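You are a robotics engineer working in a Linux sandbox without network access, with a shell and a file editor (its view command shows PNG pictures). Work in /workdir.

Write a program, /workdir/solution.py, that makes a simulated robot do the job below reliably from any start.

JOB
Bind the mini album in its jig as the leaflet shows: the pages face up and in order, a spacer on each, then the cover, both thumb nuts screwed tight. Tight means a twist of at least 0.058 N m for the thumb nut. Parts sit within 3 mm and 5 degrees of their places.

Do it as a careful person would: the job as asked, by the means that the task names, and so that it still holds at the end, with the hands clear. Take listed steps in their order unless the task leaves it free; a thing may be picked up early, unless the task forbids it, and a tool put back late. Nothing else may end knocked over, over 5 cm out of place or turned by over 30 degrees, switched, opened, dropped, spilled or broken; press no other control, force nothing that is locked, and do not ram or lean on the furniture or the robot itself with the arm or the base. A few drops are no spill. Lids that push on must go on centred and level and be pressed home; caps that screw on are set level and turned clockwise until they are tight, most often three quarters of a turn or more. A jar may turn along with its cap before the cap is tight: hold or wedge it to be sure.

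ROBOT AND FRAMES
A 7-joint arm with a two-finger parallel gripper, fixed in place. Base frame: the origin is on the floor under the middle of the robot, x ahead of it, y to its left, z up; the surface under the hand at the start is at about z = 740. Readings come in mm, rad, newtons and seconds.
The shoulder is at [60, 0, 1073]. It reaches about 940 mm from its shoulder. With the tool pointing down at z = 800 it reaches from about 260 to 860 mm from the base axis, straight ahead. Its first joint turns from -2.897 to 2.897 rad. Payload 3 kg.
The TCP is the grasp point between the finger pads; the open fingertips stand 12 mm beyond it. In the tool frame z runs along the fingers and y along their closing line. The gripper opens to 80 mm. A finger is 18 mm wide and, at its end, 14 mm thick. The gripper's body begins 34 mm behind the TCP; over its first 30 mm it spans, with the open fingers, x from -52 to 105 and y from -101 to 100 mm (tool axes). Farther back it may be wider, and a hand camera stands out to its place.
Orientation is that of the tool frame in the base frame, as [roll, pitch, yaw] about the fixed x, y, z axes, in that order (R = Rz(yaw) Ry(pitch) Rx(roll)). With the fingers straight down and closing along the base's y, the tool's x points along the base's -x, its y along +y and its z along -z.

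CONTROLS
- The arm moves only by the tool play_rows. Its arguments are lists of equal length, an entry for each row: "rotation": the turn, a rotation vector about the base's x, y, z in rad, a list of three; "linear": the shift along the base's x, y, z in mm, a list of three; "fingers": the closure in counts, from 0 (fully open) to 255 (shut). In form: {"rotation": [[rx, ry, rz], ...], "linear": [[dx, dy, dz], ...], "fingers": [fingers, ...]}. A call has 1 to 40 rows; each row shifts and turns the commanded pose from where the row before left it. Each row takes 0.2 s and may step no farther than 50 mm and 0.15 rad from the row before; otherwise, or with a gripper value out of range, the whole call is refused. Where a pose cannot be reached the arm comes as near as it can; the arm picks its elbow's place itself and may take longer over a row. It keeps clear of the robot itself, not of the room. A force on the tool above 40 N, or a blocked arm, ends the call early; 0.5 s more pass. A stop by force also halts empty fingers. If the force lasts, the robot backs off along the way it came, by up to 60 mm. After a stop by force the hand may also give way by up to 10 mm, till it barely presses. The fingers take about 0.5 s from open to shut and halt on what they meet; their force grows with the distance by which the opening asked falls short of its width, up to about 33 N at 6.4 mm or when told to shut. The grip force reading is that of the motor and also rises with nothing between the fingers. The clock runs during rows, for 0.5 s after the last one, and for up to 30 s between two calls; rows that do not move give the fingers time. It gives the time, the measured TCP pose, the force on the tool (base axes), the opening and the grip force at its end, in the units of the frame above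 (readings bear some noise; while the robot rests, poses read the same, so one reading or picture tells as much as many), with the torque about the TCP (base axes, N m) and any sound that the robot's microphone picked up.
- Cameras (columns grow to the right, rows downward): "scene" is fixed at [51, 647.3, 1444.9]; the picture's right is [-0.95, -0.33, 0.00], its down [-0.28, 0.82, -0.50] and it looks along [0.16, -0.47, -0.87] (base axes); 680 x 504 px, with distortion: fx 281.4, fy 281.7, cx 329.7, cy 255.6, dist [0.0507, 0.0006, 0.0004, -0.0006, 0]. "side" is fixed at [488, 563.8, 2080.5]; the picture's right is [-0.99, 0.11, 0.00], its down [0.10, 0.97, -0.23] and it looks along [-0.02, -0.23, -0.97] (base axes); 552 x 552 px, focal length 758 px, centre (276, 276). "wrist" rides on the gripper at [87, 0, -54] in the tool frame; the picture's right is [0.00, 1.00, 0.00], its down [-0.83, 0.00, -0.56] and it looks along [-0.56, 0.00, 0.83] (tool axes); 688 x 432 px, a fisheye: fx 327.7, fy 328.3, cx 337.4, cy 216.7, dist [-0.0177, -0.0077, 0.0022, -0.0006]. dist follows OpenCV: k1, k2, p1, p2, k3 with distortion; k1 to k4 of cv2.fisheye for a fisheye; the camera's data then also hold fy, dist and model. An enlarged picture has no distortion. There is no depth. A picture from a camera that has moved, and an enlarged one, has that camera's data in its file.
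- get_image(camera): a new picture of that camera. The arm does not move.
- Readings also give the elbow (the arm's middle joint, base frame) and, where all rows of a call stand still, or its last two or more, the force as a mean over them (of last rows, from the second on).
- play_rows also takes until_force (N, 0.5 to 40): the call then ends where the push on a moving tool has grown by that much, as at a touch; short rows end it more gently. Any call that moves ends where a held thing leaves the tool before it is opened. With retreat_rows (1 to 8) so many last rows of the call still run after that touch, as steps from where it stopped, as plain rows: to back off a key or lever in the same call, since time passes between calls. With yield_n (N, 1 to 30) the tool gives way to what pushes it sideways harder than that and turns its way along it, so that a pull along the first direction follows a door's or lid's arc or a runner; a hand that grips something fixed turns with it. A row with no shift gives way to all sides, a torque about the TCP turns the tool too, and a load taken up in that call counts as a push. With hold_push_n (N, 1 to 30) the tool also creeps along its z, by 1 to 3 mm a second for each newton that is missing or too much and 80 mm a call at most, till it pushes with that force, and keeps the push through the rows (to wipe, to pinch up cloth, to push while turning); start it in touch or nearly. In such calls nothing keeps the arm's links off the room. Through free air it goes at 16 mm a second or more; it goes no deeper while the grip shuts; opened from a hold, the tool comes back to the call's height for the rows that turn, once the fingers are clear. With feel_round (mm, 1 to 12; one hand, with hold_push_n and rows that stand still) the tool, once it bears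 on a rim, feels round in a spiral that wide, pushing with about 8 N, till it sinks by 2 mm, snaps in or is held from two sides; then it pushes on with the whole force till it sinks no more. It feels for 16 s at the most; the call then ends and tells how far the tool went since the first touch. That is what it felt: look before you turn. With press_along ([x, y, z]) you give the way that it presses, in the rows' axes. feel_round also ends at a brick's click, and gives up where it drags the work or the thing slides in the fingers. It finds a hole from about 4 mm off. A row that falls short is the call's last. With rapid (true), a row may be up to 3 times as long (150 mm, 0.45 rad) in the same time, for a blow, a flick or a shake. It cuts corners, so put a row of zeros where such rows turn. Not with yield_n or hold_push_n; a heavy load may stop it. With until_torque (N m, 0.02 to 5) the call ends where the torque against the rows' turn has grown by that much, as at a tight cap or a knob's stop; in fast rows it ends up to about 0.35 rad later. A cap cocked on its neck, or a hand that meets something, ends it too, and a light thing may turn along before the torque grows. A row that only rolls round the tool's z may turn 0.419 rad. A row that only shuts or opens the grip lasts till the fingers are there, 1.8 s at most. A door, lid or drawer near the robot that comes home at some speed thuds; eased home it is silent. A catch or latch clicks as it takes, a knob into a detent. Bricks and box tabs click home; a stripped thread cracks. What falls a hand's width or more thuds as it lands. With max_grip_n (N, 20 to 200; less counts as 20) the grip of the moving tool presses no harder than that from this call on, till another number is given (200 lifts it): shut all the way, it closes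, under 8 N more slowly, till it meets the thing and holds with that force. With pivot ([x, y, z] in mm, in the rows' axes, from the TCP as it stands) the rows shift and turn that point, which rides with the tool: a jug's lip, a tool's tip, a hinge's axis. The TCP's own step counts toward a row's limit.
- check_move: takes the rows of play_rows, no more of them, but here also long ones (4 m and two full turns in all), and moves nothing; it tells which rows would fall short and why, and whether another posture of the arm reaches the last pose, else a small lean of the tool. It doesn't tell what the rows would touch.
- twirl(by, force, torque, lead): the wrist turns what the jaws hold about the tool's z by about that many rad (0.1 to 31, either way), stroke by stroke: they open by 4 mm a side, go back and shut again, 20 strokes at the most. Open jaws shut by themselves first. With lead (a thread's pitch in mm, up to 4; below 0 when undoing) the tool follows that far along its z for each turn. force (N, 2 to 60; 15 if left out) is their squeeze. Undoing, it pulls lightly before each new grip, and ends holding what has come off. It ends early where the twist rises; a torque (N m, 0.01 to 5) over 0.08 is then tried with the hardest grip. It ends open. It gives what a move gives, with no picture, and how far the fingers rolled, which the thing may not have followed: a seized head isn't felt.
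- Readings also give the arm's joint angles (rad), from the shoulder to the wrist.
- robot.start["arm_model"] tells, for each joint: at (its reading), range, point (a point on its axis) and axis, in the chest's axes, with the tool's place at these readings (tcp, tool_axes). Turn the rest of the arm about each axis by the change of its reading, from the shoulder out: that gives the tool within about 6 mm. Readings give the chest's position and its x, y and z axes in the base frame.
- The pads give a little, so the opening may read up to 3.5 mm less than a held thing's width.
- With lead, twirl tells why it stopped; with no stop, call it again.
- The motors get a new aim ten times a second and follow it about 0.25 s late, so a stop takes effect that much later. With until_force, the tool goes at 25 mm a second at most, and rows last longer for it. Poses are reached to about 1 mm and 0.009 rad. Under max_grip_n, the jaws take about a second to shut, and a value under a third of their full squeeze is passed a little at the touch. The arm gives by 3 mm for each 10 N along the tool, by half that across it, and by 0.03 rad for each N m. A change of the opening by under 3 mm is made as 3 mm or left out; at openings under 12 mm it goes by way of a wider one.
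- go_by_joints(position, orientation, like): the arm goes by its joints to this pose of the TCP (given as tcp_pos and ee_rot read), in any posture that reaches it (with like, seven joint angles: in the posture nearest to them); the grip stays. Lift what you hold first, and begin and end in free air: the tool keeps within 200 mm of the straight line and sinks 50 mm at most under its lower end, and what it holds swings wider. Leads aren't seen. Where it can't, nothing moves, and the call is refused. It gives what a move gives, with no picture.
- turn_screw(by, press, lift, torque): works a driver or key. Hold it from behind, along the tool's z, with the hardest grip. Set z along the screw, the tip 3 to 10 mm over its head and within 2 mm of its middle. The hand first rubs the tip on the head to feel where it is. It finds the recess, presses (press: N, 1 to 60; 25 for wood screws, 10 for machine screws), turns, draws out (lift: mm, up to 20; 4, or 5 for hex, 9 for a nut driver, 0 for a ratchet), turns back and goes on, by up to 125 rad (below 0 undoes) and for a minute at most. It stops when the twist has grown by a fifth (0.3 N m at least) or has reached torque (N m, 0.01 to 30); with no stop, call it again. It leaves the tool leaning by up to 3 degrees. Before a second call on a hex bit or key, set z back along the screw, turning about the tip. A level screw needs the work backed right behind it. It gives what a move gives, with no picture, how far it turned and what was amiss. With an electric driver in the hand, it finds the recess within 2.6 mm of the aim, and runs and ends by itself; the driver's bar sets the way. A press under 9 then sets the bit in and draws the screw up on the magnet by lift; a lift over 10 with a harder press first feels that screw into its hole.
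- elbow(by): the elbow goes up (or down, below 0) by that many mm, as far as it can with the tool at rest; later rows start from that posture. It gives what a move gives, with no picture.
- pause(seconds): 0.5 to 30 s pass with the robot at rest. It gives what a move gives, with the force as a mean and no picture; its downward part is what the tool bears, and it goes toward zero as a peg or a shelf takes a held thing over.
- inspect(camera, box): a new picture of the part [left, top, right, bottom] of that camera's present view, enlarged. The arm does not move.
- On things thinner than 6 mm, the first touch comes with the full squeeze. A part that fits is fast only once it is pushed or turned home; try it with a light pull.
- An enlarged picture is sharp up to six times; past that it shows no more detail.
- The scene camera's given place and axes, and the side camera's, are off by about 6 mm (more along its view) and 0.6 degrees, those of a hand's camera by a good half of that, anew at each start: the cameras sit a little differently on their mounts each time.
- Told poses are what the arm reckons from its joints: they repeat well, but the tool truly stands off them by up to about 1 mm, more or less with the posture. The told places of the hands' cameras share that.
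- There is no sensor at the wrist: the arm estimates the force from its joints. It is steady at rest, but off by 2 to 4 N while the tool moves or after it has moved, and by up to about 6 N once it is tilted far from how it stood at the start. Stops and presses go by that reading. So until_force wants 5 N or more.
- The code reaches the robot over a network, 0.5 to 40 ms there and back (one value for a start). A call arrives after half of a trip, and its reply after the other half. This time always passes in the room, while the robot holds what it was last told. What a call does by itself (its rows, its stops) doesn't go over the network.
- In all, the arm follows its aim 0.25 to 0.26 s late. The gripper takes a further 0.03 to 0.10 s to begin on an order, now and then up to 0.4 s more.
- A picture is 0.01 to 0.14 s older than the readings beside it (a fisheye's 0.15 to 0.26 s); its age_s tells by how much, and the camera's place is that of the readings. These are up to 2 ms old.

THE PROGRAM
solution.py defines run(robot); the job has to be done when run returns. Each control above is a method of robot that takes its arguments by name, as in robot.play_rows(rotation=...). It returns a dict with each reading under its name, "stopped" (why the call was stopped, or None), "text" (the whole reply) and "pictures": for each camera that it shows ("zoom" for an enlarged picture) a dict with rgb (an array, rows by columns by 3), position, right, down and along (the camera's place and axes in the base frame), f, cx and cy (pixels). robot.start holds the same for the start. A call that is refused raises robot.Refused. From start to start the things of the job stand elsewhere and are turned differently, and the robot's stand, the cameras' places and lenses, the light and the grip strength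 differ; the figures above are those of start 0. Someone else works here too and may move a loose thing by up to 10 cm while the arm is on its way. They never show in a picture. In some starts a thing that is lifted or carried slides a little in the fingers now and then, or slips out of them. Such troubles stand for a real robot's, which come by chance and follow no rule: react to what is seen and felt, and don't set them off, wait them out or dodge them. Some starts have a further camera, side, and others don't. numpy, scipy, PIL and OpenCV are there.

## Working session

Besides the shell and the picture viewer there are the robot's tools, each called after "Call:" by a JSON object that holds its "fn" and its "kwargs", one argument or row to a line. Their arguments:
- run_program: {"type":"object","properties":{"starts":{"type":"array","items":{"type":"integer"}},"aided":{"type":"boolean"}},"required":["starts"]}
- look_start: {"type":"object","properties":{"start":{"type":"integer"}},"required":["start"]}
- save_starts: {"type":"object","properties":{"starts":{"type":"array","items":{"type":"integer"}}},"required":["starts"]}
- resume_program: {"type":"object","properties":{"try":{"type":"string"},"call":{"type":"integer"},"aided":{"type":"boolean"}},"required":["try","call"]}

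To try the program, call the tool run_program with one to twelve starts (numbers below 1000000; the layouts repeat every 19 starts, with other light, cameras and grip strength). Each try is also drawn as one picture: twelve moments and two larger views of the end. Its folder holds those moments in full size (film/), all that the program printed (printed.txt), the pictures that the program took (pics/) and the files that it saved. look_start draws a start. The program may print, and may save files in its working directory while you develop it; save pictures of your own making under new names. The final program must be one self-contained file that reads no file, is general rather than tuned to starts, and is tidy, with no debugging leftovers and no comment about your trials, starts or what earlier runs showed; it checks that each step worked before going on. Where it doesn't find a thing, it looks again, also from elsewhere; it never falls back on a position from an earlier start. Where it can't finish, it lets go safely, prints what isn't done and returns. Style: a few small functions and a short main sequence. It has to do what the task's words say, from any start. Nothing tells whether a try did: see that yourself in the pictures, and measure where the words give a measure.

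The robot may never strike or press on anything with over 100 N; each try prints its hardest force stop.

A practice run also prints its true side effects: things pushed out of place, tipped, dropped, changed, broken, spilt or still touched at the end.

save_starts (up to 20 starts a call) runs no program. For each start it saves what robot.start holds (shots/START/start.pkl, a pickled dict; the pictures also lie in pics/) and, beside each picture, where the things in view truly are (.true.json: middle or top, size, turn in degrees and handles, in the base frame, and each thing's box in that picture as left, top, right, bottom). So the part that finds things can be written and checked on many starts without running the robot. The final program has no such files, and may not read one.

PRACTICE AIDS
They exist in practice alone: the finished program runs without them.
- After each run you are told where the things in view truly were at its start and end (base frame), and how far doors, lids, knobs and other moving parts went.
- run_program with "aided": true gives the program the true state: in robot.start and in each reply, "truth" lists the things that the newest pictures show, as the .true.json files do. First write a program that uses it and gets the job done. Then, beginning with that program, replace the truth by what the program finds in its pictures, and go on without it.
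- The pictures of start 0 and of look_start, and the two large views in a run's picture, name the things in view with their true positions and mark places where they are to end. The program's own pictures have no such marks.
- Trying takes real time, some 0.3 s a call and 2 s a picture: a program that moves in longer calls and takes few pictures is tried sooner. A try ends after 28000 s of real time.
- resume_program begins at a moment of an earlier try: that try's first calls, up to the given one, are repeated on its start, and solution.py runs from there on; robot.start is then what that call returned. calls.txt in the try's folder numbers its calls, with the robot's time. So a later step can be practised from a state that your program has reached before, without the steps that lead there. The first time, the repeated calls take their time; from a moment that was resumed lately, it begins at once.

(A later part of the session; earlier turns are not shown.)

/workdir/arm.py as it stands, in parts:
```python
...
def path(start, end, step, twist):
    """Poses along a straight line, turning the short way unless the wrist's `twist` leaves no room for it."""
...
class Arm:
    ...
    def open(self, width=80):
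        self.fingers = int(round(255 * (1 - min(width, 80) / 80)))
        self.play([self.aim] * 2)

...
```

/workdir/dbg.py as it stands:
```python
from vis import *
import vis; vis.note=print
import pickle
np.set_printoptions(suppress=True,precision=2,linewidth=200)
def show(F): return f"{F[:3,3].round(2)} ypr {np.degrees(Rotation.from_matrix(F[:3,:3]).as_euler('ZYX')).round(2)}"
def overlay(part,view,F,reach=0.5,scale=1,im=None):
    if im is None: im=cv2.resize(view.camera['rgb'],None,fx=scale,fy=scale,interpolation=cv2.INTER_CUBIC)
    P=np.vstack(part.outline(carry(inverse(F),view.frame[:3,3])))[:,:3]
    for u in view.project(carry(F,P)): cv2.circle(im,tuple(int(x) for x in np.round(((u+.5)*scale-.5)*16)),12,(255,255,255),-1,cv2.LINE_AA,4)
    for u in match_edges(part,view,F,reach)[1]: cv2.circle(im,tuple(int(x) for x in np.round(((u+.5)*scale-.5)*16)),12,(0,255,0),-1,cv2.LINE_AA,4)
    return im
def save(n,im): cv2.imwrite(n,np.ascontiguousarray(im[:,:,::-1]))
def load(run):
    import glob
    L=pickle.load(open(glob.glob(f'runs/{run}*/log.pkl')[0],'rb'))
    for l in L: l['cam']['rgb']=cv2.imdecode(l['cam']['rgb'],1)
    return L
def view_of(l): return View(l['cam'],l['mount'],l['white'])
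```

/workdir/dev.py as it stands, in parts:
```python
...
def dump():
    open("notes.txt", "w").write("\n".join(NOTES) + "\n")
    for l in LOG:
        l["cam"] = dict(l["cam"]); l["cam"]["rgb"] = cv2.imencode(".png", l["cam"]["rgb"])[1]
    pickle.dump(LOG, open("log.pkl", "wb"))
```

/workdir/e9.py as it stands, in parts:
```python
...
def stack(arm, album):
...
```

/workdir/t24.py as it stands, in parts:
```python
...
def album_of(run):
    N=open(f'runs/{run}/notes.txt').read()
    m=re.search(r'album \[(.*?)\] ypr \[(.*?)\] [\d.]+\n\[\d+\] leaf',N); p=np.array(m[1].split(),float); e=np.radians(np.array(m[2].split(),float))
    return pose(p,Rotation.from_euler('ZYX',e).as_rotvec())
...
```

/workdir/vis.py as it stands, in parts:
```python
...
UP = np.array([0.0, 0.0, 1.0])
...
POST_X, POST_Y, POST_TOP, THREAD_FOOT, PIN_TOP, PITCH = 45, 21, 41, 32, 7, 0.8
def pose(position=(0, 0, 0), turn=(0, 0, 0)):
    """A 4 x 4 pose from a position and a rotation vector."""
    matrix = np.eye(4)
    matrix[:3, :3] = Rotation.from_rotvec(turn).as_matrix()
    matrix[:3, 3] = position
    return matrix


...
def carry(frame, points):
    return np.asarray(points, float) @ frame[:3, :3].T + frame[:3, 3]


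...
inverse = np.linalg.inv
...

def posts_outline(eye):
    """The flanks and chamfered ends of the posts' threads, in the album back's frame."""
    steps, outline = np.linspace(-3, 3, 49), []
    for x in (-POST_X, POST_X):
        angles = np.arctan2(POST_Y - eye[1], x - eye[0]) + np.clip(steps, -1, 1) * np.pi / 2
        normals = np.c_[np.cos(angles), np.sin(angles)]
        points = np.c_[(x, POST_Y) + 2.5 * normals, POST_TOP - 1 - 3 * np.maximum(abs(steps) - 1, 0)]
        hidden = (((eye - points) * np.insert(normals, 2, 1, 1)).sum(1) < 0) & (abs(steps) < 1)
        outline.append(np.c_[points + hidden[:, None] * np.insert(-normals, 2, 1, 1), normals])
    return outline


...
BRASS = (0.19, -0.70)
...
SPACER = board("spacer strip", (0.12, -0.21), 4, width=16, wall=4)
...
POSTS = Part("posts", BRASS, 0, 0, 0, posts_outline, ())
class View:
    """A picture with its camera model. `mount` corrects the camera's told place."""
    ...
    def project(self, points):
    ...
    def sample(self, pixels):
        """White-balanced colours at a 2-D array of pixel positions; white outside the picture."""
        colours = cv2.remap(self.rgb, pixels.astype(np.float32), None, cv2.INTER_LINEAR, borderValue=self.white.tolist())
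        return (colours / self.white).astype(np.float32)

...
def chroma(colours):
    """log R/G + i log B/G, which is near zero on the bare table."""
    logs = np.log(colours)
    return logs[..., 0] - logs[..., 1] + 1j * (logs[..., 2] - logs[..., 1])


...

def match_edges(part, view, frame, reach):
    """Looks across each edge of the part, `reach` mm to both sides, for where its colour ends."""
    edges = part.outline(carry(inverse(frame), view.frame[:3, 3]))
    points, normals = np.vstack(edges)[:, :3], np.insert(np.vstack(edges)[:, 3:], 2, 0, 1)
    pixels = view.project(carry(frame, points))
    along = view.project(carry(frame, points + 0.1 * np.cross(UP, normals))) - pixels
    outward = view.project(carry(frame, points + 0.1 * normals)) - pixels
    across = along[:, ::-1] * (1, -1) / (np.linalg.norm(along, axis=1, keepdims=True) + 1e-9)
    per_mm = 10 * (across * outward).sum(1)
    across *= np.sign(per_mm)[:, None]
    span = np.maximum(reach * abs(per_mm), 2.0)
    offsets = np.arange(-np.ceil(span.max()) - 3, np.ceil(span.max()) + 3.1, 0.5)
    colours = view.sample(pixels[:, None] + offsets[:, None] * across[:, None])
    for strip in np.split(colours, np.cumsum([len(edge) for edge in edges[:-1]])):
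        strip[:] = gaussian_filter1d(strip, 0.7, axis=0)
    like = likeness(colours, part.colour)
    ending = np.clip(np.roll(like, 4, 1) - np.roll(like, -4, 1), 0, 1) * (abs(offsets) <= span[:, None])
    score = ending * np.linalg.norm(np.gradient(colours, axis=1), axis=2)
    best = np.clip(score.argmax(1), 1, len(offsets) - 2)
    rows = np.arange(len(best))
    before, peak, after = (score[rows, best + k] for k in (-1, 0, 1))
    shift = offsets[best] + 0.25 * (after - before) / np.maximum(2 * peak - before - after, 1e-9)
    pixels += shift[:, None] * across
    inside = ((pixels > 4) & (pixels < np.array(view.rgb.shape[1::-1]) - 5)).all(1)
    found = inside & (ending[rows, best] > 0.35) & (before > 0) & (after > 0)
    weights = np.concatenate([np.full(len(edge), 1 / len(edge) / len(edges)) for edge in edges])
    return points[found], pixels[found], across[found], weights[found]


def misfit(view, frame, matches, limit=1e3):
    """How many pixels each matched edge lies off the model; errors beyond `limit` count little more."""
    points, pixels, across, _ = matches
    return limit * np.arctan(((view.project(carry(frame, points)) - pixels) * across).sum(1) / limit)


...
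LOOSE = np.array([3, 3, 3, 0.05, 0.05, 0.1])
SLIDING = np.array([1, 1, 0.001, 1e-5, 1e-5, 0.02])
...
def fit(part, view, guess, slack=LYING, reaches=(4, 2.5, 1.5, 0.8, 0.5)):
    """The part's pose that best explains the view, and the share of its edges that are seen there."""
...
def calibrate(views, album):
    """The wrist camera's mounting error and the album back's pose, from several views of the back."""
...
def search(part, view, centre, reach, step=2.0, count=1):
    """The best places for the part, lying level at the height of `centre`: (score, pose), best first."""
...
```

```bash
cd /workdir && grep -v seen runs/019_start47/notes.txt | awk '/close spacer/{p=1} p&&c++<22' | cut -c1-200; cat > t28.py <<'E'
from dbg import *
from t24 import album_of
import re,sys,glob
def off(A,f): return (carry(inverse(A)@f,[(-45,21,41),(45,21,41)])[:,:2]-[(-45,21),(45,21)]).round(2).tolist()
for d in sorted(glob.glob('runs/019_*')+glob.glob('runs/018_*')):
    run=d[5:]; L=load(run); A=album_of(run); N=open(d+'/notes.txt').read()
    s=run
    for k in (3,8):
        v=view_of(L[k]); v.mount=L[10]['mount']; f,q=fit(POSTS,v,A,SLIDING,(3,2,1,.5)); s+=f' {off(A,f)} {q:.2f}'
    print(s)
    s='    '
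    for k in re.findall(r'\[(\d+)\] PLACED',N)[:12]:
        f,q=fit(POSTS,view_of(L[int(k)]),A,SLIDING,(3,2,1,.5)); s+=f' {np.mean(off(A,f),0).round(1)}{q:.1f}'
    print(s)
E
python t28.py
```

```text
[17] close spacer strip 0.84 [ 127.02 -330.24  756.94] ypr [-145.48    0.19    0.01] twist -1.95 1.166
[17] at grip [-0.3 -0.1 -0.1] [-0.9, 2.0, 1.0]
[18]   level 44 err [[0.48, 0.5, -0.4], [0.48, 0.53, -0.16]] q 0.88 posts [0. 0.] 0.0 off [[0.48, 0.5], [0.48, 0.53]] F 0.6 held [ 0.2 -0.   8.3]
[19]   level 37.5 err [[-0.21, 0.04, -0.31], [-0.21, 0.11, -0.31]] q 0.89 posts [ 1.15 -0.19] 0.35 off [[-1.36, 0.38], [-1.36, 0.14]] F 0.2 held [ 0.3 -0.1  8.5]
[20]   level 34 err [[-0.09, -0.01, 0.4], [-0.09, 0.18, 0.48]] q 0.9 posts [ 1.57 -0.27] 0.45 off [[-1.46, 0.35], [-1.46, 0.37]] F 2.1 held [ 0.1 -0.1  8.4]
[21]   level 28.5 err [[-0.39, 0.39, 3.67], [-0.39, 0.63, 3.72]] q 0.9 posts [-0.61  0.09] 0.67 off [[0.42, 0.42], [0.42, 0.4]] F 9.8 held [ 0.3 -0.1  8.5]
[22]   level 37.5 err [[-0.18, -0.09, 0.15], [-0.18, -0.12, 0.02]] q 0.89 posts [ 1.01 -0.41] 0.35 off [[-1.49, 0.72], [-1.49, 0.43]] F -0.3 held [ 0.2 -0.2  8.3]
[23]   level 34 err [[0.15, 0.03, 0.14], [0.15, 0.01, -0.02]] q 0.91 posts [ 0.72 -0.16] 0.56 off [[-0.37, 0.18], [-0.37, 0.19]] F 1.2 held [ 0.1 -0.1  8.5]
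[24]   level 28.5 err [[-0.62, 0.4, 3.92], [-0.62, 0.42, 3.96]] q 0.91 posts [-0.65 -0.01] 0.63 off [[0.24, 0.42], [0.24, 0.41]] F 10.3 held [ 0.2 -0.1  8. ]
[25]   level 37.5 err [[0.34, -0.45, -0.43], [0.34, -0.53, -0.37]] q 0.91 posts [ 0.69 -0.54] 0.29 off [[-0.32, -0.3], [-0.32, -0.4]] F 0.6 held [-0.1 -0.1  8. ]
[26]   level 34 err [[0.14, 0.44, 0.18], [0.14, 0.46, 0.34]] q 0.91 posts [0.82 0.  ] 0.53 off [[-0.48, 0.4], [-0.48, 0.49]] F 1.4 held [0.1 0.1 8.1]
[27]   level 28.5 err [[-0.8, 0.47, 4.07], [-0.8, 0.55, 4.06]] q 0.91 posts [-0.68  0.12] 0.63 off [[0.08, 0.39], [0.08, 0.4]] F 9.7 held [ 0.4 -0.1  7.8]
[28]   level 37.5 err [[0.1, -0.55, -0.32], [0.1, -0.58, -0.45]] q 0.9 posts [ 1.81 -0.42] 0.31 off [[-1.47, 0.28], [-1.47, 0.07]] F -0.1 held [ 0.3 -0.3  8. ]
[29]   level 34 err [[0.21, 0.39, 0.26], [0.21, 0.37, 0.22]] q 0.91 posts [0.87 0.01] 0.54 off [[-0.47, 0.35], [-0.47, 0.38]] F 1.3 held [0.1 0.1 7.5]
[30]   level 28.5 err [[-0.87, 0.45, 3.92], [-0.87, 0.51, 3.96]] q 0.91 posts [-1.15 -0.13] 0.65 off [[0.49, 0.61], [0.49, 0.6]] F 13.0 held [ 0.  -0.3  7.7]
[31]   level 37.5 err [[0.04, 0.72, 0.19], [0.04, 0.74, -0.03]] q 0.89 posts [1.31 0.01] 0.37 off [[-1.67, 0.66], [-1.67, 0.64]] F -0.9 held [0.2 0.1 7.7]
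[32]   level 34 err [[0.15, 0.25, 0.57], [0.15, 0.25, 0.56]] q 0.91 posts [ 0.69 -0.04] 0.51 off [[-0.34, 0.29], [-0.34, 0.28]] F -0.4 held [ 0.3 -0.   7.8]
[33]   level 28.5 err [[-0.2, 0.25, 0.32], [-0.2, 0.34, 0.43]] q 0.82 posts [ 1.98 -0.01] 0.67 off [[-1.98, 0.3], [-1.98, 0.31]] F 0.3 held [0.  0.  7.7]
[33] STOP stopped in row 8: the force on the tool changed by as much as was asked; the commanded pos [271.9, -504.9, 781.0] [1.4, 3.8, -0.3] 15.2 119.0
[34] PLACED spacer strip [-2.32 -0.07  1.02] ypr [0.09 0.13 0.  ] [0.95, 0.95, 0.26, 0.03, 0.04, 0.02, 0.03, 0.01] 126.6
[35] hold -3.25 [ 194.72 -209.54   -4.44] ypr [-5.55  0.04  0.02] lean 0.0 0.0 1.0 [109.6  97.6  88.2 116.7  92.3]
[36] close star page 0.97 [ -30.07 -481.59  754.51] ypr [-140.56   -0.19   -0.2 ] twist -1.48 0.278
018_start19 [[0.05, -0.35], [0.05, -0.3]] 0.86 [[-0.0, 0.01], [-0.0, 0.0]] 0.84
     [0.1 0.1]0.9 [0.4 0.3]0.9 [0.1 0.1]0.9 [0.3 0. ]0.9 [-0.4  0.1]0.9 [-0.7  0. ]0.9 [-0.5  0.2]0.9 [-0.3 -0.5]0.9 [-0.1 -0.6]0.9 [ 0.3 -0.8]1.0 [-0.1 -0.7]1.0 [0.4 0.1]0.5
018_start20 [[0.16, -0.23], [0.16, -0.14]] 0.86 [[0.0, 0.0], [0.0, 0.0]] 0.89
     [-0.2  0.2]0.9 [-0.2  0.4]0.9 [-0.1  0.7]0.9 [-0.2  0.5]0.9 [-0.2  0.7]0.9 [-0.   0.5]0.9 [0.2 0.2]0.9 [0.4 0.5]0.8 [-0.   0.5]0.9 [-0.1 -0.3]1.0 [-0.5  0.5]1.0 [0.7 0.5]0.5
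018_start32 [[0.21, -0.47], [0.21, -0.31]] 0.87 [[0.01, 0.01], [0.01, -0.01]] 0.86
     [0.5 0.2]0.9 [0.5 0.1]0.9 [ 0.7 -0.4]0.9 [ 0.7 -0.4]0.9 [0.6 0.1]0.9 [0.7 0.3]1.0 [-0.3 -0.2]0.9 [-0.3  0.4]0.9 [0.6 0.1]0.9 [ 0.4 -0.7]0.9 [-0.2  0.1]1.0 [0.7 0.5]0.5
019_start40 [[-0.01, -0.29], [-0.01, -0.09]] 0.87 [[-0.02, -0.01], [-0.02, 0.0]] 0.87
     [0.  0.5]0.9 [0.7 0.5]0.9 [0.6 0.5]0.9 [0.9 0.3]0.9 [0.9 0.2]0.9 [0.7 0.4]0.9 [0.7 0.1]0.9 [ 0.8 -0.4]0.9 [ 0.5 -0.4]0.9 [ 0.6 -0.4]1.0 [ 0.  -0.2]1.0 [-1.7 -1.7]0.3
019_start41 [[0.19, -0.24], [0.19, -0.16]] 0.87 [[-0.01, 0.0], [-0.01, 0.0]] 0.85
     [0.6 0.1]0.9 [ 0.7 -0.2]0.9 [0.7 0.3]0.9 [0.6 0.1]0.9 [0.9 0.2]0.9 [0.8 0.3]0.9 [0.3 0.2]0.9 [-0.2 -0.5]0.9 [-0.1 -0.1]0.9 [0.7 0.3]0.9 [ 0.4 -0.7]1.0 [0.7 0.2]1.0
019_start42 [[0.11, -0.08], [0.11, 0.05]] 0.82 [[0.0, 0.0], [0.0, -0.0]] 0.86
     [0.2 0.3]0.8 [0.5 0.2]0.8 [0.3 0. ]0.8 [ 0.4 -0.4]0.8 [-0.1  0.3]0.8 [0.6 0.5]0.9 [0.1 0.4]0.8 [-0.1  0.1]0.9 [-0.3  0.4]0.8 [-0.1 -0.3]0.9 [-0.3 -0.1]0.9 [ 0.5 -0.2]0.5
019_start43 [[0.16, -3.29], [0.12, -0.65]] 0.35 [[-0.01, 0.01], [-0.01, 0.0]] 0.84
     [-0.4 -1.8]0.3 [-0.1 -0. ]0.3 [-0.  0.]0.3 [-0.1 -0.2]0.3 [0.5 0.1]0.3 [ 0.6 -0.6]0.3 [ 0.5 -0.1]0.3 [ 0.6 -0.3]0.3 [0.8 1.7]0.4 [ 0.8 -0.4]0.6 [0.2 0.5]0.8 [0.3 0.3]0.5
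019_start44 [[0.19, -0.16], [0.19, -0.11]] 0.87 [[-0.01, -0.0], [-0.01, -0.01]] 0.96
     [-0.4  0.1]0.9 [ 0.2 -0.3]0.9 [ 0.1 -0.6]0.9 [ 0.2 -0.5]0.9 [ 0.1 -0.2]0.9 [0.5 0.3]0.8 [-0.4  0.1]0.8 [0.7 0.5]0.8 [0.  0.2]0.9 [ 0.5 -0.5]0.9 [-0.1  0.7]0.9 [0.4 0.2]0.5
019_start45 [[0.24, -0.06], [0.24, 0.08]] 0.76 [[-0.01, -0.0], [-0.01, 0.0]] 0.90
     [-0.3 -0.1]0.8 [-0.   0.2]0.8 [0.1 0.3]0.8 [0.1 0.4]0.8 [0.3 0.2]0.8 [0.5 0. ]0.8 [0.7 0.3]0.8 [0.8 0.2]0.8 [0.8 0.4]0.8 [ 0.6 -0.6]1.0 [-0.  -0.6]1.0 [-0.1  0.2]0.9
019_start46 [[0.2, -0.16], [0.2, -0.05]] 0.87 [[0.01, 0.0], [0.01, 0.0]] 0.90
     [ 0.4 -0.7]0.9 [ 0.6 -0.3]0.9 [ 0.1 -0.7]0.9 [ 0.6 -0.1]0.9 [ 0.6 -0.2]0.9 [0.8 0.3]0.9 [0.8 0.1]0.9 [0.8 0. ]0.9 [0.5 0.1]0.9 [ 0.8 -0.7]1.0 [ 0.6 -0.8]1.0 [0.9 0.2]0.5
019_start47 [[0.81, -0.1], [0.81, -0.15]] 0.79 [[-0.01, 0.0], [-0.01, 0.0]] 0.90
     [1.4 1.2]0.7 [1.3 1.7]0.7 [1.4 1.5]0.7 [1.4 1.6]0.7 [1.  1.7]0.7 [1.6 1.8]0.7 [1.5 1.5]0.7 [1.3 1.4]0.7
```

```bash
cd /workdir && cat > t29.py <<'E'
from dbg import *
from t24 import album_of
import re
rows=[]
for run,ks in (('019_start43',(3,8)),('019_start47',(3,8)),('019_start47',(34,33)),('019_start46',(3,8))):
    L=load(run); A=album_of(run); ims=[]
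    for k in ks:
        v=view_of(L[k]); v.mount=L[10]['mount']; f,q=fit(POSTS,v,A,SLIDING,(3,2,1,.5))
        im=overlay(POSTS,v,f,scale=4); raw=cv2.resize(v.camera['rgb'],None,fx=4,fy=4,interpolation=cv2.INTER_CUBIC)
        for x in (-45,45):
            u=(v.project(carry(A,(x,21,37)))*4).astype(int)
            for I in (raw,im): ims.append(np.pad(I,((200,200),(200,200),(0,0)))[u[1]+200-130:u[1]+200+130,u[0]+200-110:u[0]+200+110])
    rows.append(np.hstack(ims))
save('v/a.png',np.vstack(rows))
E
python t29.py
```

```text
(no output)
```

View /workdir/v/a.png

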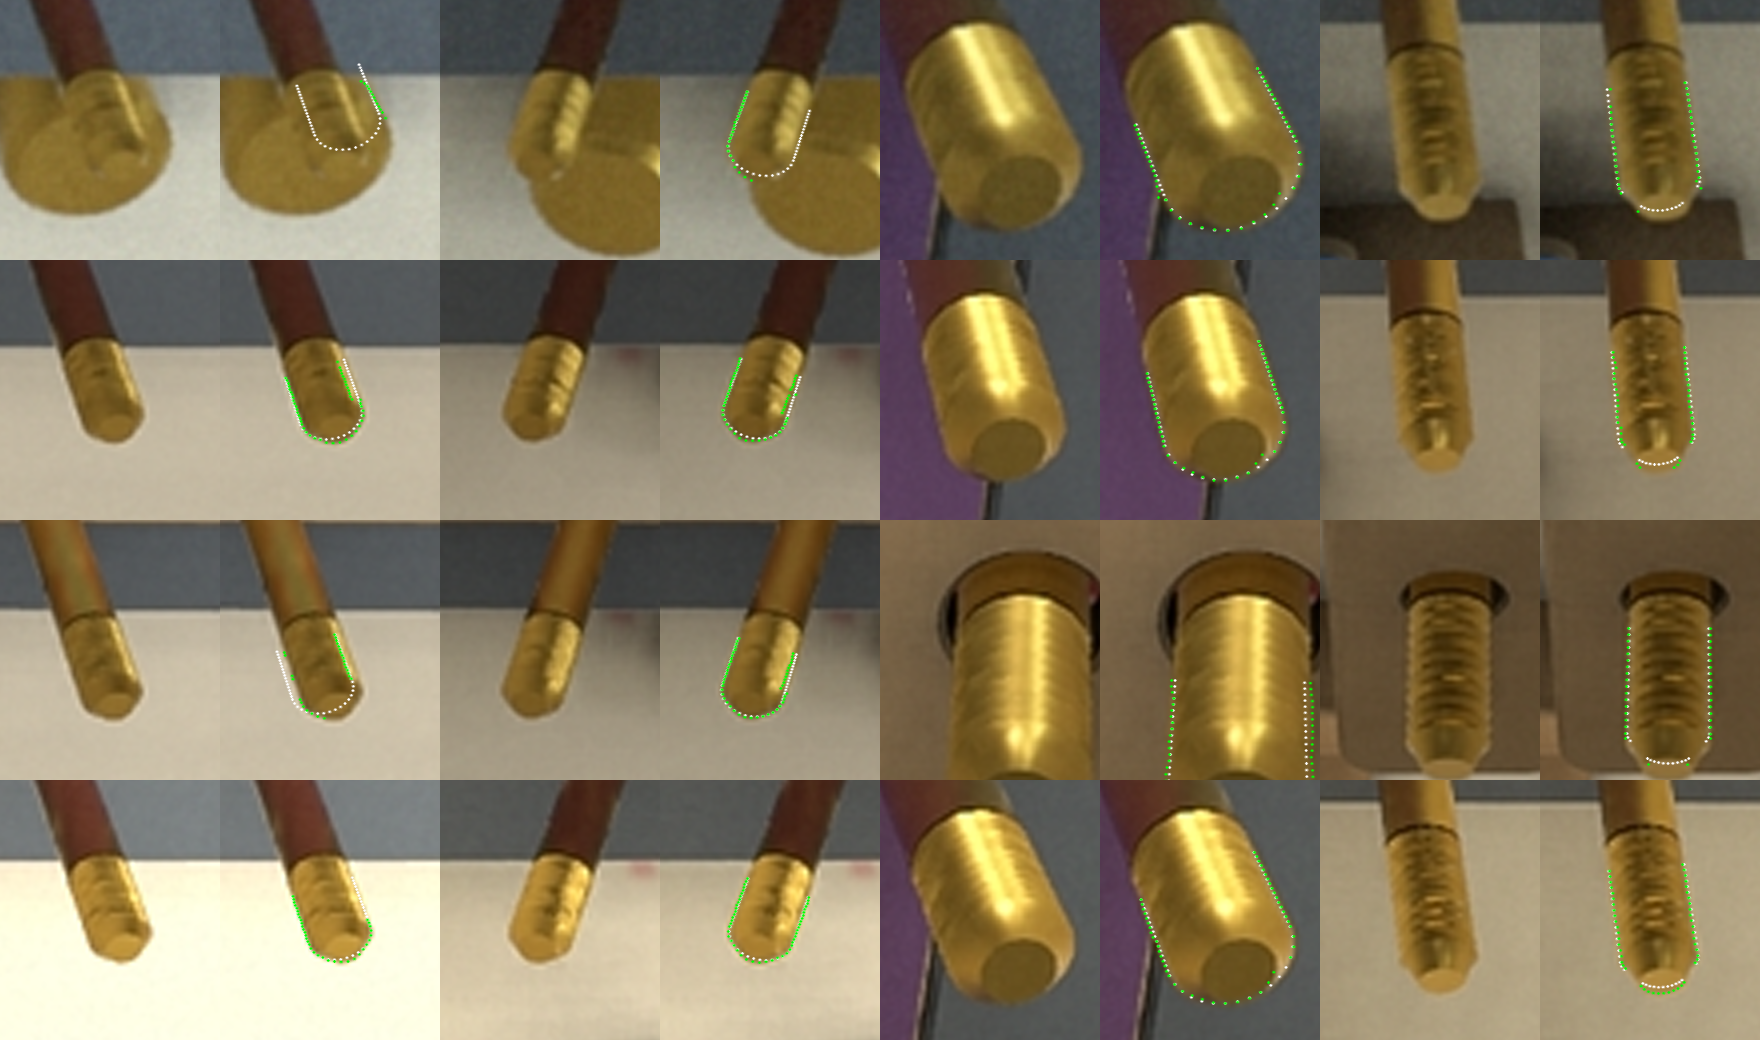

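```bash
cd /workdir && cat > t30.py <<'E'
from dbg import *
from t24 import album_of
import re
def noted(run,k):
    N=open(f'runs/{run}/notes.txt').read()
    m=re.search(rf'\[{k}\] close [a-z ]+ [\d.]+ \[(.*?)\] ypr \[(.*?)\]',N)
    return pose(np.array(m[1].split(),float),Rotation.from_euler('ZYX',np.radians(np.array(m[2].split(),float))).as_rotvec())
if __name__=='__main__':
  ims=[]
  for run,k in (('019_start42',17),('019_start43',17),('019_start44',108),('019_start44',109),('019_start41',97),('019_start41',98)):
    L=load(run); v=view_of(L[k])
    g=noted(run,k) if k==17 else L[k]['tool']@inverse(pose(8.5*UP,(0,np.pi,0)))
    f,q=fit(SPACER,v,g,LOOSE); print(run,k,q,show(inverse(g)@f))
    ims.append(overlay(SPACER,v,f,scale=1.6)[:,390:710])
  save('v/a.png',np.hstack(ims))
E
python t30.py
```

```text
019_start42 17 0.5833333333333333 [-0.4  -0.01  0.07] ypr [-0.01 -0.2  -0.02]
019_start43 17 0.6136363636363636 [-0.15 -0.    0.08] ypr [ 0.   -0.02  0.04]
019_start44 108 0.59375 [-5.4   0.22 -0.84] ypr [ 0.1  -0.47  0.14]
019_start44 109 0.6590909090909092 [ 0.48  0.41 -0.61] ypr [-0.18 -0.76  0.47]
019_start41 97 0.6363636363636364 [-4.55  0.16 -0.13] ypr [-0.15  3.85  0.19]
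019_start41 98 0.856060606060606 [-0.82 -0.08 -0.25] ypr [-0.13  6.92  0.86]
```

View /workdir/v/a.png

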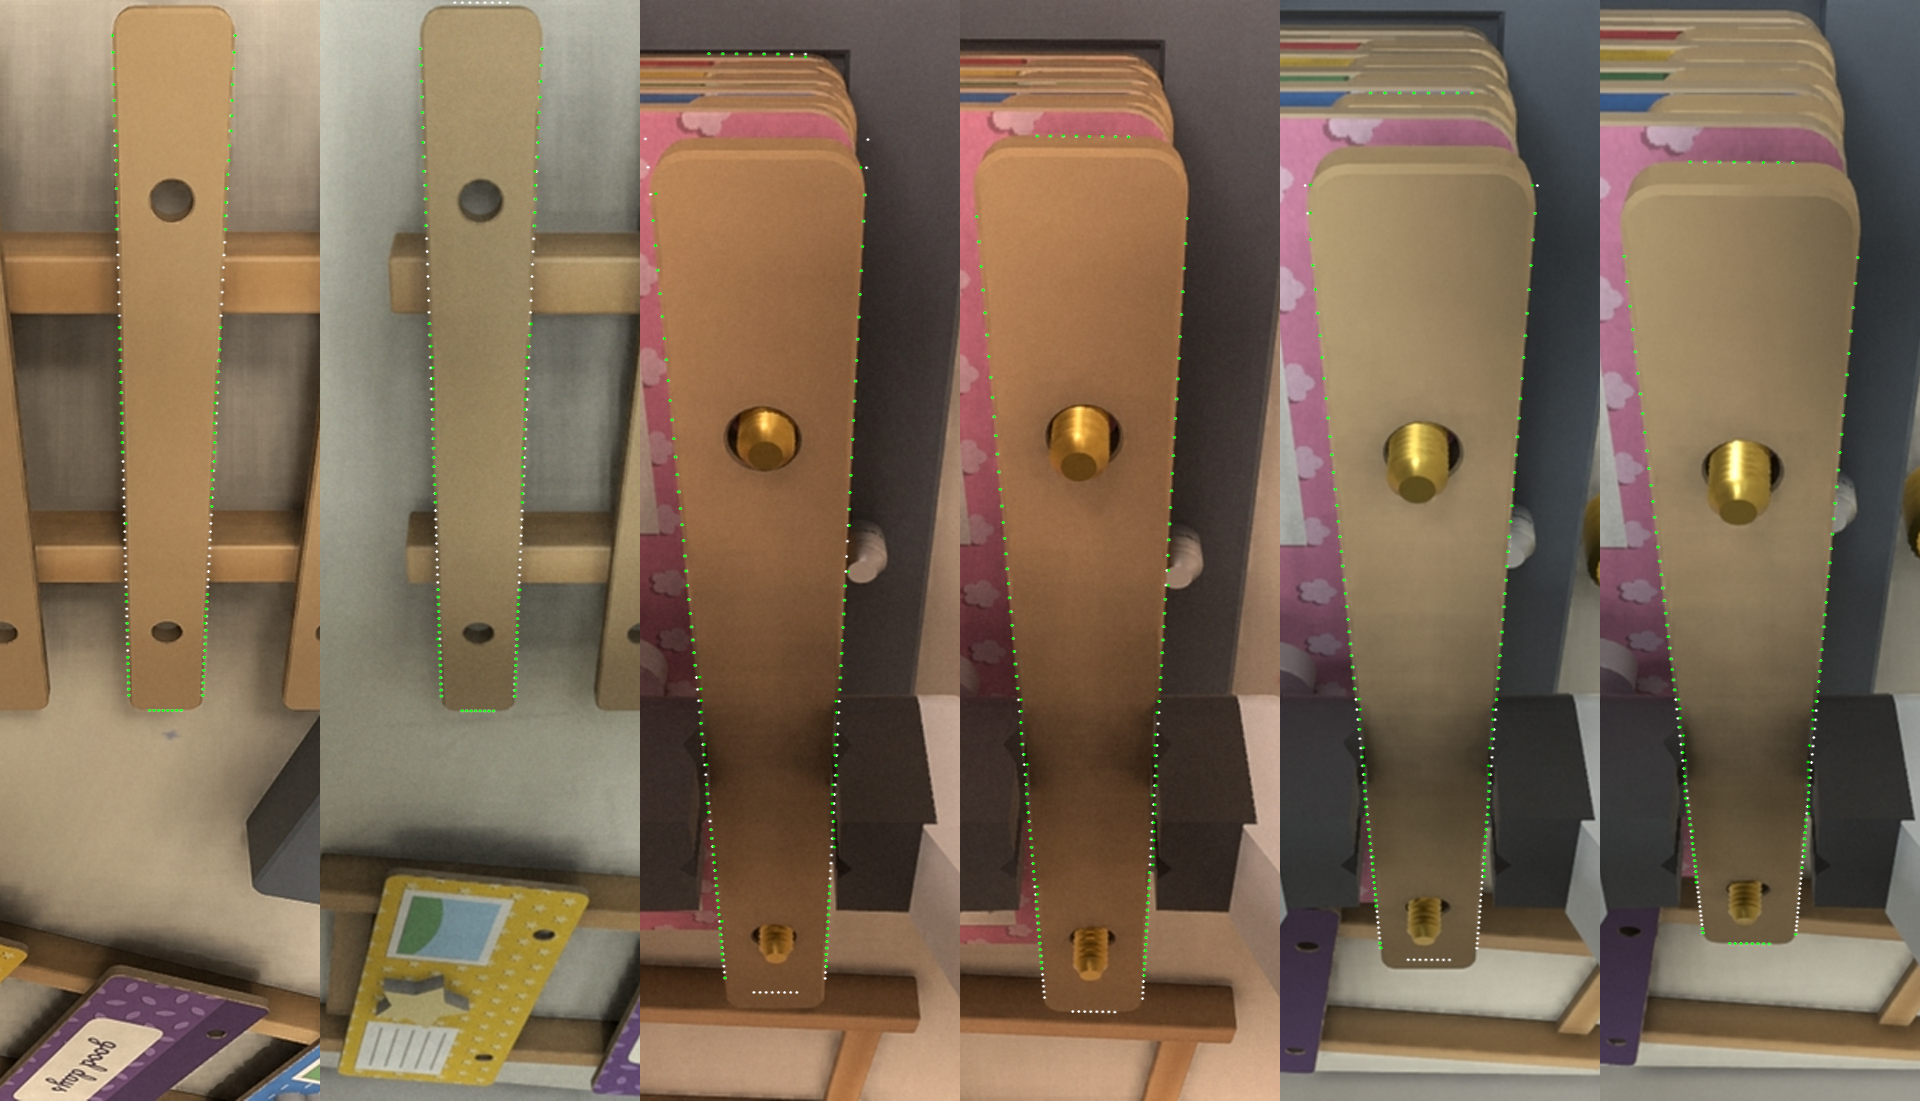

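```bash
cd /workdir && cat > t31.py <<'E'
from dbg import *
from t24 import album_of
for run,k in (('019_start47',3),('019_start46',3),('019_start45',3),('019_start47',33)):
    L=load(run); A=album_of(run); v=view_of(L[k]); v.mount=L[10]['mount']
    c=v.project(carry(A,(-45,21,36))); w=12 if k==3 else 30
    px=np.stack([c+(dx,0) for dx in np.linspace(-w,w,25)])[None]
    col=v.sample(px)[0]; ch=chroma(col); r=ch/complex(*BRASS)
    print(run,v.white); print(' G',col[:,1].round(1)); print(' |r|',abs(r).round(1)); print(' ang',np.angle(r).round(1))
E
python t31.py
```

```text
019_start47 [182.74 172.87 157.21]
 G [1.1 1.  0.8 0.6 0.6 0.6 0.6 0.6 0.6 0.6 0.6 0.6 0.6 0.6 0.6 0.7 0.9 1.  1.  1.  1.1 1.1 1.1 1.1 1.1]
 |r| [0.1 0.1 0.3 0.7 1.  1.1 1.1 1.1 1.1 1.1 1.1 1.1 1.1 1.1 1.1 1.  0.8 0.6 0.4 0.2 0.1 0.1 0.  0.  0. ]
 ang [-0.2  0.   0.1  0.   0.  -0.  -0.  -0.  -0.  -0.  -0.  -0.  -0.  -0.  -0.  -0.1 -0.1 -0.1 -0.1 -0.1 -0.1 -0.3 -0.4 -0.4 -0.4]
019_start46 [222.49 210.16 185.04]
 G [1.2 1.2 1.2 1.  0.8 0.7 0.7 0.7 0.6 0.6 0.6 0.6 0.6 0.6 0.6 0.6 0.6 0.7 0.9 1.  1.1 1.2 1.2 1.2 1.2]
 |r| [0.1 0.1 0.1 0.2 0.4 0.8 1.  1.  1.1 1.1 1.1 1.1 1.1 1.1 1.1 1.1 1.1 1.  0.8 0.6 0.4 0.2 0.1 0.1 0.1]
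 ang [-1.5 -1.5 -1.  -0.2  0.   0.   0.   0.  -0.  -0.  -0.  -0.  -0.  -0.  -0.  -0.  -0.  -0.  -0.1 -0.1 -0.1 -0.4 -1.3 -1.8 -1.9]
019_start45 [198.16 191.56 184.04]
 G [1.1 1.1 1.  0.9 0.7 0.6 0.5 0.5 0.5 0.5 0.5 0.5 0.5 0.5 0.5 0.6 0.6 0.8 0.9 1.  1.  1.1 1.1 1.1 1.1]
 |r| [0.  0.  0.1 0.2 0.5 0.8 1.  1.1 1.2 1.1 1.1 1.  1.  1.  1.  1.1 1.  0.8 0.6 0.5 0.3 0.1 0.1 0.  0. ]
 ang [-0.7 -0.3 -0.   0.1  0.1  0.  -0.  -0.  -0.  -0.  -0.   0.  -0.  -0.  -0.  -0.  -0.1 -0.1 -0.1 -0.1 -0.1 -0.2 -0.4 -0.6 -0.6]
019_start47 [182.74 172.87 157.21]
 G [0.6 0.6 0.6 0.6 0.6 0.6 0.5 0.4 0.3 0.5 0.5 0.6 0.6 0.8 1.  1.1 1.2 1.2 0.8 0.7 0.6 0.6 0.3 0.2 0.4]
 |r| [0.4 0.3 0.3 0.3 0.3 0.3 0.3 0.3 0.8 0.9 1.1 1.  1.  1.  0.9 1.  0.9 0.9 1.1 1.1 1.1 0.8 0.6 0.5 0.3]
 ang [ 0.2  0.3  0.3  0.3  0.3  0.2  0.3  0.2  0.1  0.  -0.  -0.  -0.  -0.1 -0.1 -0.1 -0.1 -0.1 -0.1 -0.   0.   0.   0.1  0.3  0.3]
```

```bash
cd /workdir && python - <<'E'
v=open('vis.py').read()
v=v.replace("""    score = ending * np.linalg.norm(np.gradient(colours, axis=1), axis=2)
""","""    glint = GL[0] * (part.colour == BRASS) * colours.mean(2, keepdims=True)
    score = ending * np.linalg.norm(np.gradient(colours - glint, axis=1), axis=2)
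""")
v=v.replace("def match_edges(","GL = [0.9]\ndef match_edges(")
v=v.replace("""    steps, outline = np.linspace(-3, 3, 49), []
""","""    steps, outline = np.linspace(-3, 3, 49), []
    R, ZB, DR, DZ = PG
""").replace("+ 2.5 * normals, POST_TOP - 1 - 3 * np.maximum(abs(steps) - 1, 0)]","+ R * normals, ZB - 3 * np.maximum(abs(steps) - 1, 0)]")
v=v.replace("""        hidden = (((eye - points) * np.insert(normals, 2, 1, 1)).sum(1) < 0) & (abs(steps) < 1)
        outline.append(np.c_[points + hidden[:, None] * np.insert(-normals, 2, 1, 1), normals])""","""        hidden = (((eye - points) * np.insert(DZ * normals, 2, DR, 1)).sum(1) < 0) & (abs(steps) < 1)
        outline.append(np.c_[points + hidden[:, None] * np.insert(-DR * normals, 2, DZ, 1), normals])""")
v=v.replace("def posts_outline","PG = [2.5, 40, 1, 1]\ndef posts_outline")
open('vis.py','w').write(v)
E
cat > t32.py <<'E'
from dbg import *
from t24 import album_of
import glob,sys,vis,os
if not os.path.exists('cal.pkl'):
    D={}
    for d in sorted(glob.glob('runs/019_*')+glob.glob('runs/018_*')):
        L=load(d[5:]); D[d[5:]]=(album_of(d[5:]),L[3:9],L[10]['mount'])
    pickle.dump(D,open('cal.pkl','wb'))
D=pickle.load(open('cal.pkl','rb'))
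def off(A,f): return (carry(inverse(A)@f,[(0,21,41)])[0]-(0,21,41)).round(1).tolist()
def trial(show_=True):
    out=[]
    for run,(A,Ls,M) in D.items():
        views=[View(l['cam'],np.eye(4),l['white']) for l in Ls]
        mount,album=calibrate(views,A)
        for v in views: v.mount=mount
        fits=[fit(POSTS,v,album,np.array([1,1,1,1e-5,1e-5,.02]),(2,1,.5)) for v in views]
        if show_: print(run[-2:],mount[:3,3].round(1),album[2,3].round(1),' '.join(f'{off(album,f)}{q:.1f}'.replace(', ',',') for f,q in fits))
        out.append((views,album))
    return out
if __name__=='__main__':
  for g in (0,0.9):
    vis.GL[0]=g; print(g); trial()
E
python t32.py
```

```text
0
19 [ 2.7  1.5 -7. ] 758.7 [-0.0,-0.4,0.3]0.9 [1.0,-0.3,0.6]1.0 [-0.1,-0.1,0.3]0.8 [-0.5,0.2,0.2]1.0 [-0.2,-0.3,0.2]1.0 [-0.7,-0.2,1.1]1.0
20 [4.1 3.6 6.1] 758.8 [0.0,-0.2,0.1]0.9 [0.1,-0.1,0.4]1.0 [0.1,-0.1,0.1]0.9 [-0.1,0.0,0.2]1.0 [-0.0,-0.1,0.0]1.0 [-0.4,-0.2,0.6]1.0
32 [-2.  -1.1 -4.1] 758.7 [0.0,-0.5,0.2]0.9 [0.9,-0.2,0.7]1.0 [-0.0,-0.1,0.1]1.0 [-0.4,0.2,0.7]1.0 [-0.4,-0.4,0.4]1.0 [-0.5,-0.2,0.6]0.9
40 [-1.7 -1.9 -2.1] 758.9 [-0.2,-0.3,0.1]0.9 [0.9,-0.3,0.7]1.0 [0.0,0.2,0.2]0.9 [-0.2,0.0,0.2]1.0 [-0.1,0.0,0.3]1.0 [-0.6,-0.2,0.6]0.9
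41 [ 0.9 -0.4 -0.5] 758.8 [-0.0,-0.3,0.2]0.9 [0.7,-0.2,0.5]1.0 [-0.0,0.2,-0.1]1.0 [-0.2,0.1,0.3]1.0 [-0.1,-0.1,0.4]1.0 [-0.8,-0.3,0.9]0.9
42 [-2.  -0.4  4.1] 758.6 [-0.1,-0.0,0.0]0.8 [0.4,-0.1,0.5]1.0 [0.1,-0.2,0.1]0.9 [-0.2,0.1,0.3]1.0 [-0.2,-0.3,0.3]1.0 [-0.7,-0.2,0.8]0.9
43 [0.5 1.2 3.6] 758.4 [-0.6,-2.2,1.9]0.5 [0.5,-0.2,0.5]1.0 [0.2,-0.1,-0.1]1.0 [-0.2,0.2,0.4]1.0 [-0.1,-0.1,0.3]1.0 [-0.6,-0.3,1.0]0.9
44 [ 2.4 -0.6  1.1] 758.1 [0.0,-0.2,0.2]0.9 [0.7,-0.3,0.6]1.0 [0.0,-0.1,0.1]1.0 [-0.2,0.2,0.1]1.0 [-0.2,-0.2,0.2]1.0 [-0.3,-0.1,0.4]0.9
45 [0.1 2.  0.5] 758.9 [-0.0,-0.2,0.1]0.8 [0.8,-0.4,0.8]1.0 [0.1,-0.2,0.1]0.9 [-0.3,0.2,0.3]1.0 [-0.4,-0.2,0.4]1.0 [-0.7,-0.3,0.7]1.0
46 [-3.5  0.5 -0.8] 758.6 [-0.1,-0.3,0.3]0.9 [1.0,-0.3,0.7]1.0 [-0.1,-0.1,0.1]1.0 [-0.3,0.1,0.4]1.0 [-0.2,-0.1,0.2]1.0 [-0.6,-0.2,0.6]0.9
47 [ 0.2 -1.6 -6.8] 758.6 [0.3,-0.4,0.5]0.8 [0.2,-0.1,0.1]1.0 [-0.0,0.0,0.2]1.0 [-0.1,0.1,0.3]1.0 [-0.3,-0.2,0.2]1.0 [-0.8,-0.2,0.7]0.9
0.9
19 [ 2.7  1.6 -7. ] 758.7 [0.0,-0.4,0.1]1.0 [0.7,-0.1,0.4]1.0 [-0.1,-0.0,0.1]1.0 [-0.5,0.2,0.2]1.0 [-0.2,-0.2,0.0]1.0 [-0.7,-0.2,1.1]1.0
20 [4.1 3.5 6.1] 758.8 [0.1,-0.3,0.0]1.0 [0.0,-0.0,0.3]1.0 [0.2,-0.1,0.1]1.0 [-0.1,0.0,0.0]1.0 [-0.0,-0.0,-0.1]1.0 [-0.4,-0.2,0.6]1.0
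32 [-2.  -1.1 -4.1] 758.7 [0.1,-0.3,-0.1]1.0 [0.6,-0.1,0.5]0.9 [-0.0,-0.2,0.0]1.0 [-0.4,0.2,0.6]1.0 [-0.3,-0.3,0.2]1.0 [-0.4,-0.2,0.5]1.0
40 [-1.7 -1.9 -2.1] 758.9 [-0.2,-0.3,0.0]1.0 [0.7,-0.2,0.6]1.0 [0.1,0.2,-0.0]1.0 [-0.2,0.0,0.1]1.0 [-0.0,0.1,0.1]1.0 [-0.5,-0.2,0.6]1.0
41 [ 0.9 -0.4 -0.5] 758.8 [-0.0,-0.3,0.0]1.0 [0.4,-0.1,0.3]1.0 [-0.0,0.1,-0.2]1.0 [-0.2,0.0,0.3]1.0 [-0.1,-0.1,0.2]1.0 [-0.8,-0.2,0.9]0.9
42 [-2.  -0.4  4.1] 758.6 [-0.1,-0.0,-0.0]1.0 [0.2,-0.1,0.4]1.0 [0.1,-0.3,-0.1]1.0 [-0.1,0.1,0.1]1.0 [-0.2,-0.3,0.2]1.0 [-0.7,-0.2,0.7]0.9
43 [0.5 1.2 3.6] 758.4 [-0.6,-2.2,1.8]0.5 [0.3,-0.1,0.3]1.0 [0.1,-0.1,-0.3]1.0 [-0.2,0.2,0.3]1.0 [-0.1,-0.1,0.2]1.0 [-0.6,-0.2,1.0]0.9
44 [ 2.4 -0.6  1.1] 758.1 [0.1,-0.2,0.1]1.0 [0.5,-0.2,0.6]1.0 [-0.0,-0.1,-0.2]1.0 [-0.1,0.2,-0.1]1.0 [-0.2,-0.1,0.0]1.0 [-0.3,-0.1,0.4]1.0
45 [0.1 2.  0.5] 758.9 [0.0,-0.2,-0.0]1.0 [0.6,-0.3,0.6]1.0 [0.1,-0.2,-0.1]1.0 [-0.3,0.2,0.2]1.0 [-0.4,-0.2,0.3]1.0 [-0.5,-0.2,0.6]1.0
46 [-3.5  0.5 -0.8] 758.6 [-0.0,-0.3,0.2]1.0 [0.7,-0.2,0.5]1.0 [-0.1,-0.1,0.0]1.0 [-0.3,0.1,0.2]1.0 [-0.2,-0.1,0.1]1.0 [-0.5,-0.2,0.5]1.0
47 [ 0.2 -1.5 -6.8] 758.5 [0.3,-0.4,0.4]1.0 [0.3,-0.1,0.1]1.0 [-0.0,0.0,0.0]1.0 [-0.1,0.1,0.2]1.0 [-0.3,-0.1,0.0]1.0 [-0.8,-0.2,0.7]1.0
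```

```bash
cd /workdir && cat > t33.py <<'E'
from t32 import *
import itertools
vis.GL[0]=0.9
R=trial(False)
res=[]
for pg in itertools.product((2.45,2.55),(39.3,39.65,40,40.3),(0.9,1.1,1.3),(1,1.4,1.8,2.2)):
    vis.PG[:]=pg; cost=0
    for views,album in R[::2]:
        for v in views:
            m=match_edges(POSTS,v,album,1.0); e=misfit(v,album,m)
            cost+=np.minimum(e**2,2.25).sum()+2.25*(98-len(e))
    res.append((cost,pg))
for r in sorted(res)[:12]: print(round(r[0]),r[1])
print([round(c) for c,pg in res if pg[1:]==(40,0.9,1)])
E
time python t33.py
```

```text
1246 (2.45, 39.65, 1.1, 1.8)
1250 (2.55, 39.3, 0.9, 1.8)
1280 (2.55, 39.65, 1.3, 1.8)
1282 (2.55, 39.3, 1.1, 2.2)
1291 (2.55, 39.65, 0.9, 1.4)
1296 (2.55, 39.65, 1.1, 1.8)
1306 (2.45, 40, 1.1, 1.4)
1307 (2.45, 39.65, 0.9, 1.4)
1309 (2.45, 39.65, 1.3, 1.8)
1313 (2.55, 39.3, 1.3, 2.2)
1329 (2.45, 39.65, 0.9, 1.8)
1334 (2.45, 39.65, 1.3, 2.2)
[1369, 1617]
real	0m16.276s
user	0m16.495s
sys	0m0.485s
```

```bash
cd /workdir && cat > t34.py <<'E'
from t32 import *
vis.PG[:]=(2.5,39.5,1.0,1.7); trial()
E
python t34.py
```

```text
19 [ 2.7  1.4 -7. ] 758.7 [0.0,-0.4,0.2]1.0 [0.3,-0.0,0.0]1.0 [-0.1,-0.1,0.6]1.0 [-0.5,0.1,0.5]1.0 [-0.2,-0.2,0.2]1.0 [-0.3,-0.1,0.7]1.0
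20 [4.1 3.3 6.2] 758.8 [0.1,-0.3,0.1]1.0 [-0.2,0.1,-0.0]1.0 [0.2,-0.2,0.5]1.0 [-0.1,0.0,0.3]1.0 [-0.0,0.0,0.1]1.0 [-0.1,-0.0,0.2]1.0
32 [-2.  -1.3 -4.1] 758.7 [0.1,-0.4,0.0]1.0 [0.3,-0.0,0.1]0.9 [-0.0,-0.2,0.5]1.0 [-0.5,0.1,0.9]1.0 [-0.3,-0.2,0.3]1.0 [-0.1,-0.0,0.1]1.0
40 [-1.7 -2.  -2.1] 759.0 [-0.2,-0.3,0.1]1.0 [0.3,-0.1,0.2]1.0 [0.0,0.2,0.4]1.0 [-0.2,-0.0,0.3]1.0 [0.0,0.1,0.2]1.0 [-0.2,-0.1,0.2]1.0
41 [ 0.9 -0.6 -0.4] 758.8 [0.0,-0.3,0.1]1.0 [0.1,0.0,-0.1]1.0 [-0.0,0.1,0.2]1.0 [-0.3,0.0,0.5]1.0 [-0.1,-0.0,0.4]1.0 [-0.4,-0.1,0.5]1.0
42 [-2.  -0.6  4.1] 758.6 [-0.1,-0.0,0.0]1.0 [-0.2,0.1,0.0]1.0 [0.1,-0.3,0.3]1.0 [-0.1,0.1,0.3]1.0 [-0.2,-0.3,0.3]1.0 [-0.3,-0.1,0.4]1.0
43 [0.5 1.  3.6] 758.5 [-0.6,-2.2,2.2]0.5 [0.0,0.0,-0.0]1.0 [0.2,-0.2,0.2]1.0 [-0.2,0.1,0.5]1.0 [-0.1,-0.1,0.3]1.0 [-0.3,-0.1,0.7]1.0
44 [ 2.4 -0.8  1.1] 758.1 [0.1,-0.3,0.2]1.0 [0.2,-0.0,0.3]1.0 [-0.0,-0.2,0.3]1.0 [-0.2,0.2,0.2]1.0 [-0.2,-0.1,0.2]1.0 [0.0,-0.0,-0.0]1.0
45 [0.1 1.8 0.5] 758.9 [0.0,-0.2,0.1]1.0 [0.3,-0.1,0.3]1.0 [0.1,-0.2,0.3]1.0 [-0.3,0.2,0.5]1.0 [-0.4,-0.1,0.4]1.0 [-0.1,-0.1,0.2]1.0
46 [-3.5  0.4 -0.8] 758.7 [-0.1,-0.3,0.3]1.0 [0.3,-0.1,0.2]1.0 [-0.1,-0.1,0.5]1.0 [-0.3,0.1,0.5]1.0 [-0.1,-0.1,0.2]1.0 [-0.2,-0.1,0.1]1.0
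47 [ 0.2 -1.7 -6.8] 758.6 [0.3,-0.4,0.5]1.0 [-0.1,-0.0,-0.3]1.0 [-0.0,0.0,0.5]1.0 [-0.1,0.1,0.4]1.0 [-0.2,-0.1,0.2]1.0 [-0.3,-0.1,0.2]1.0
```

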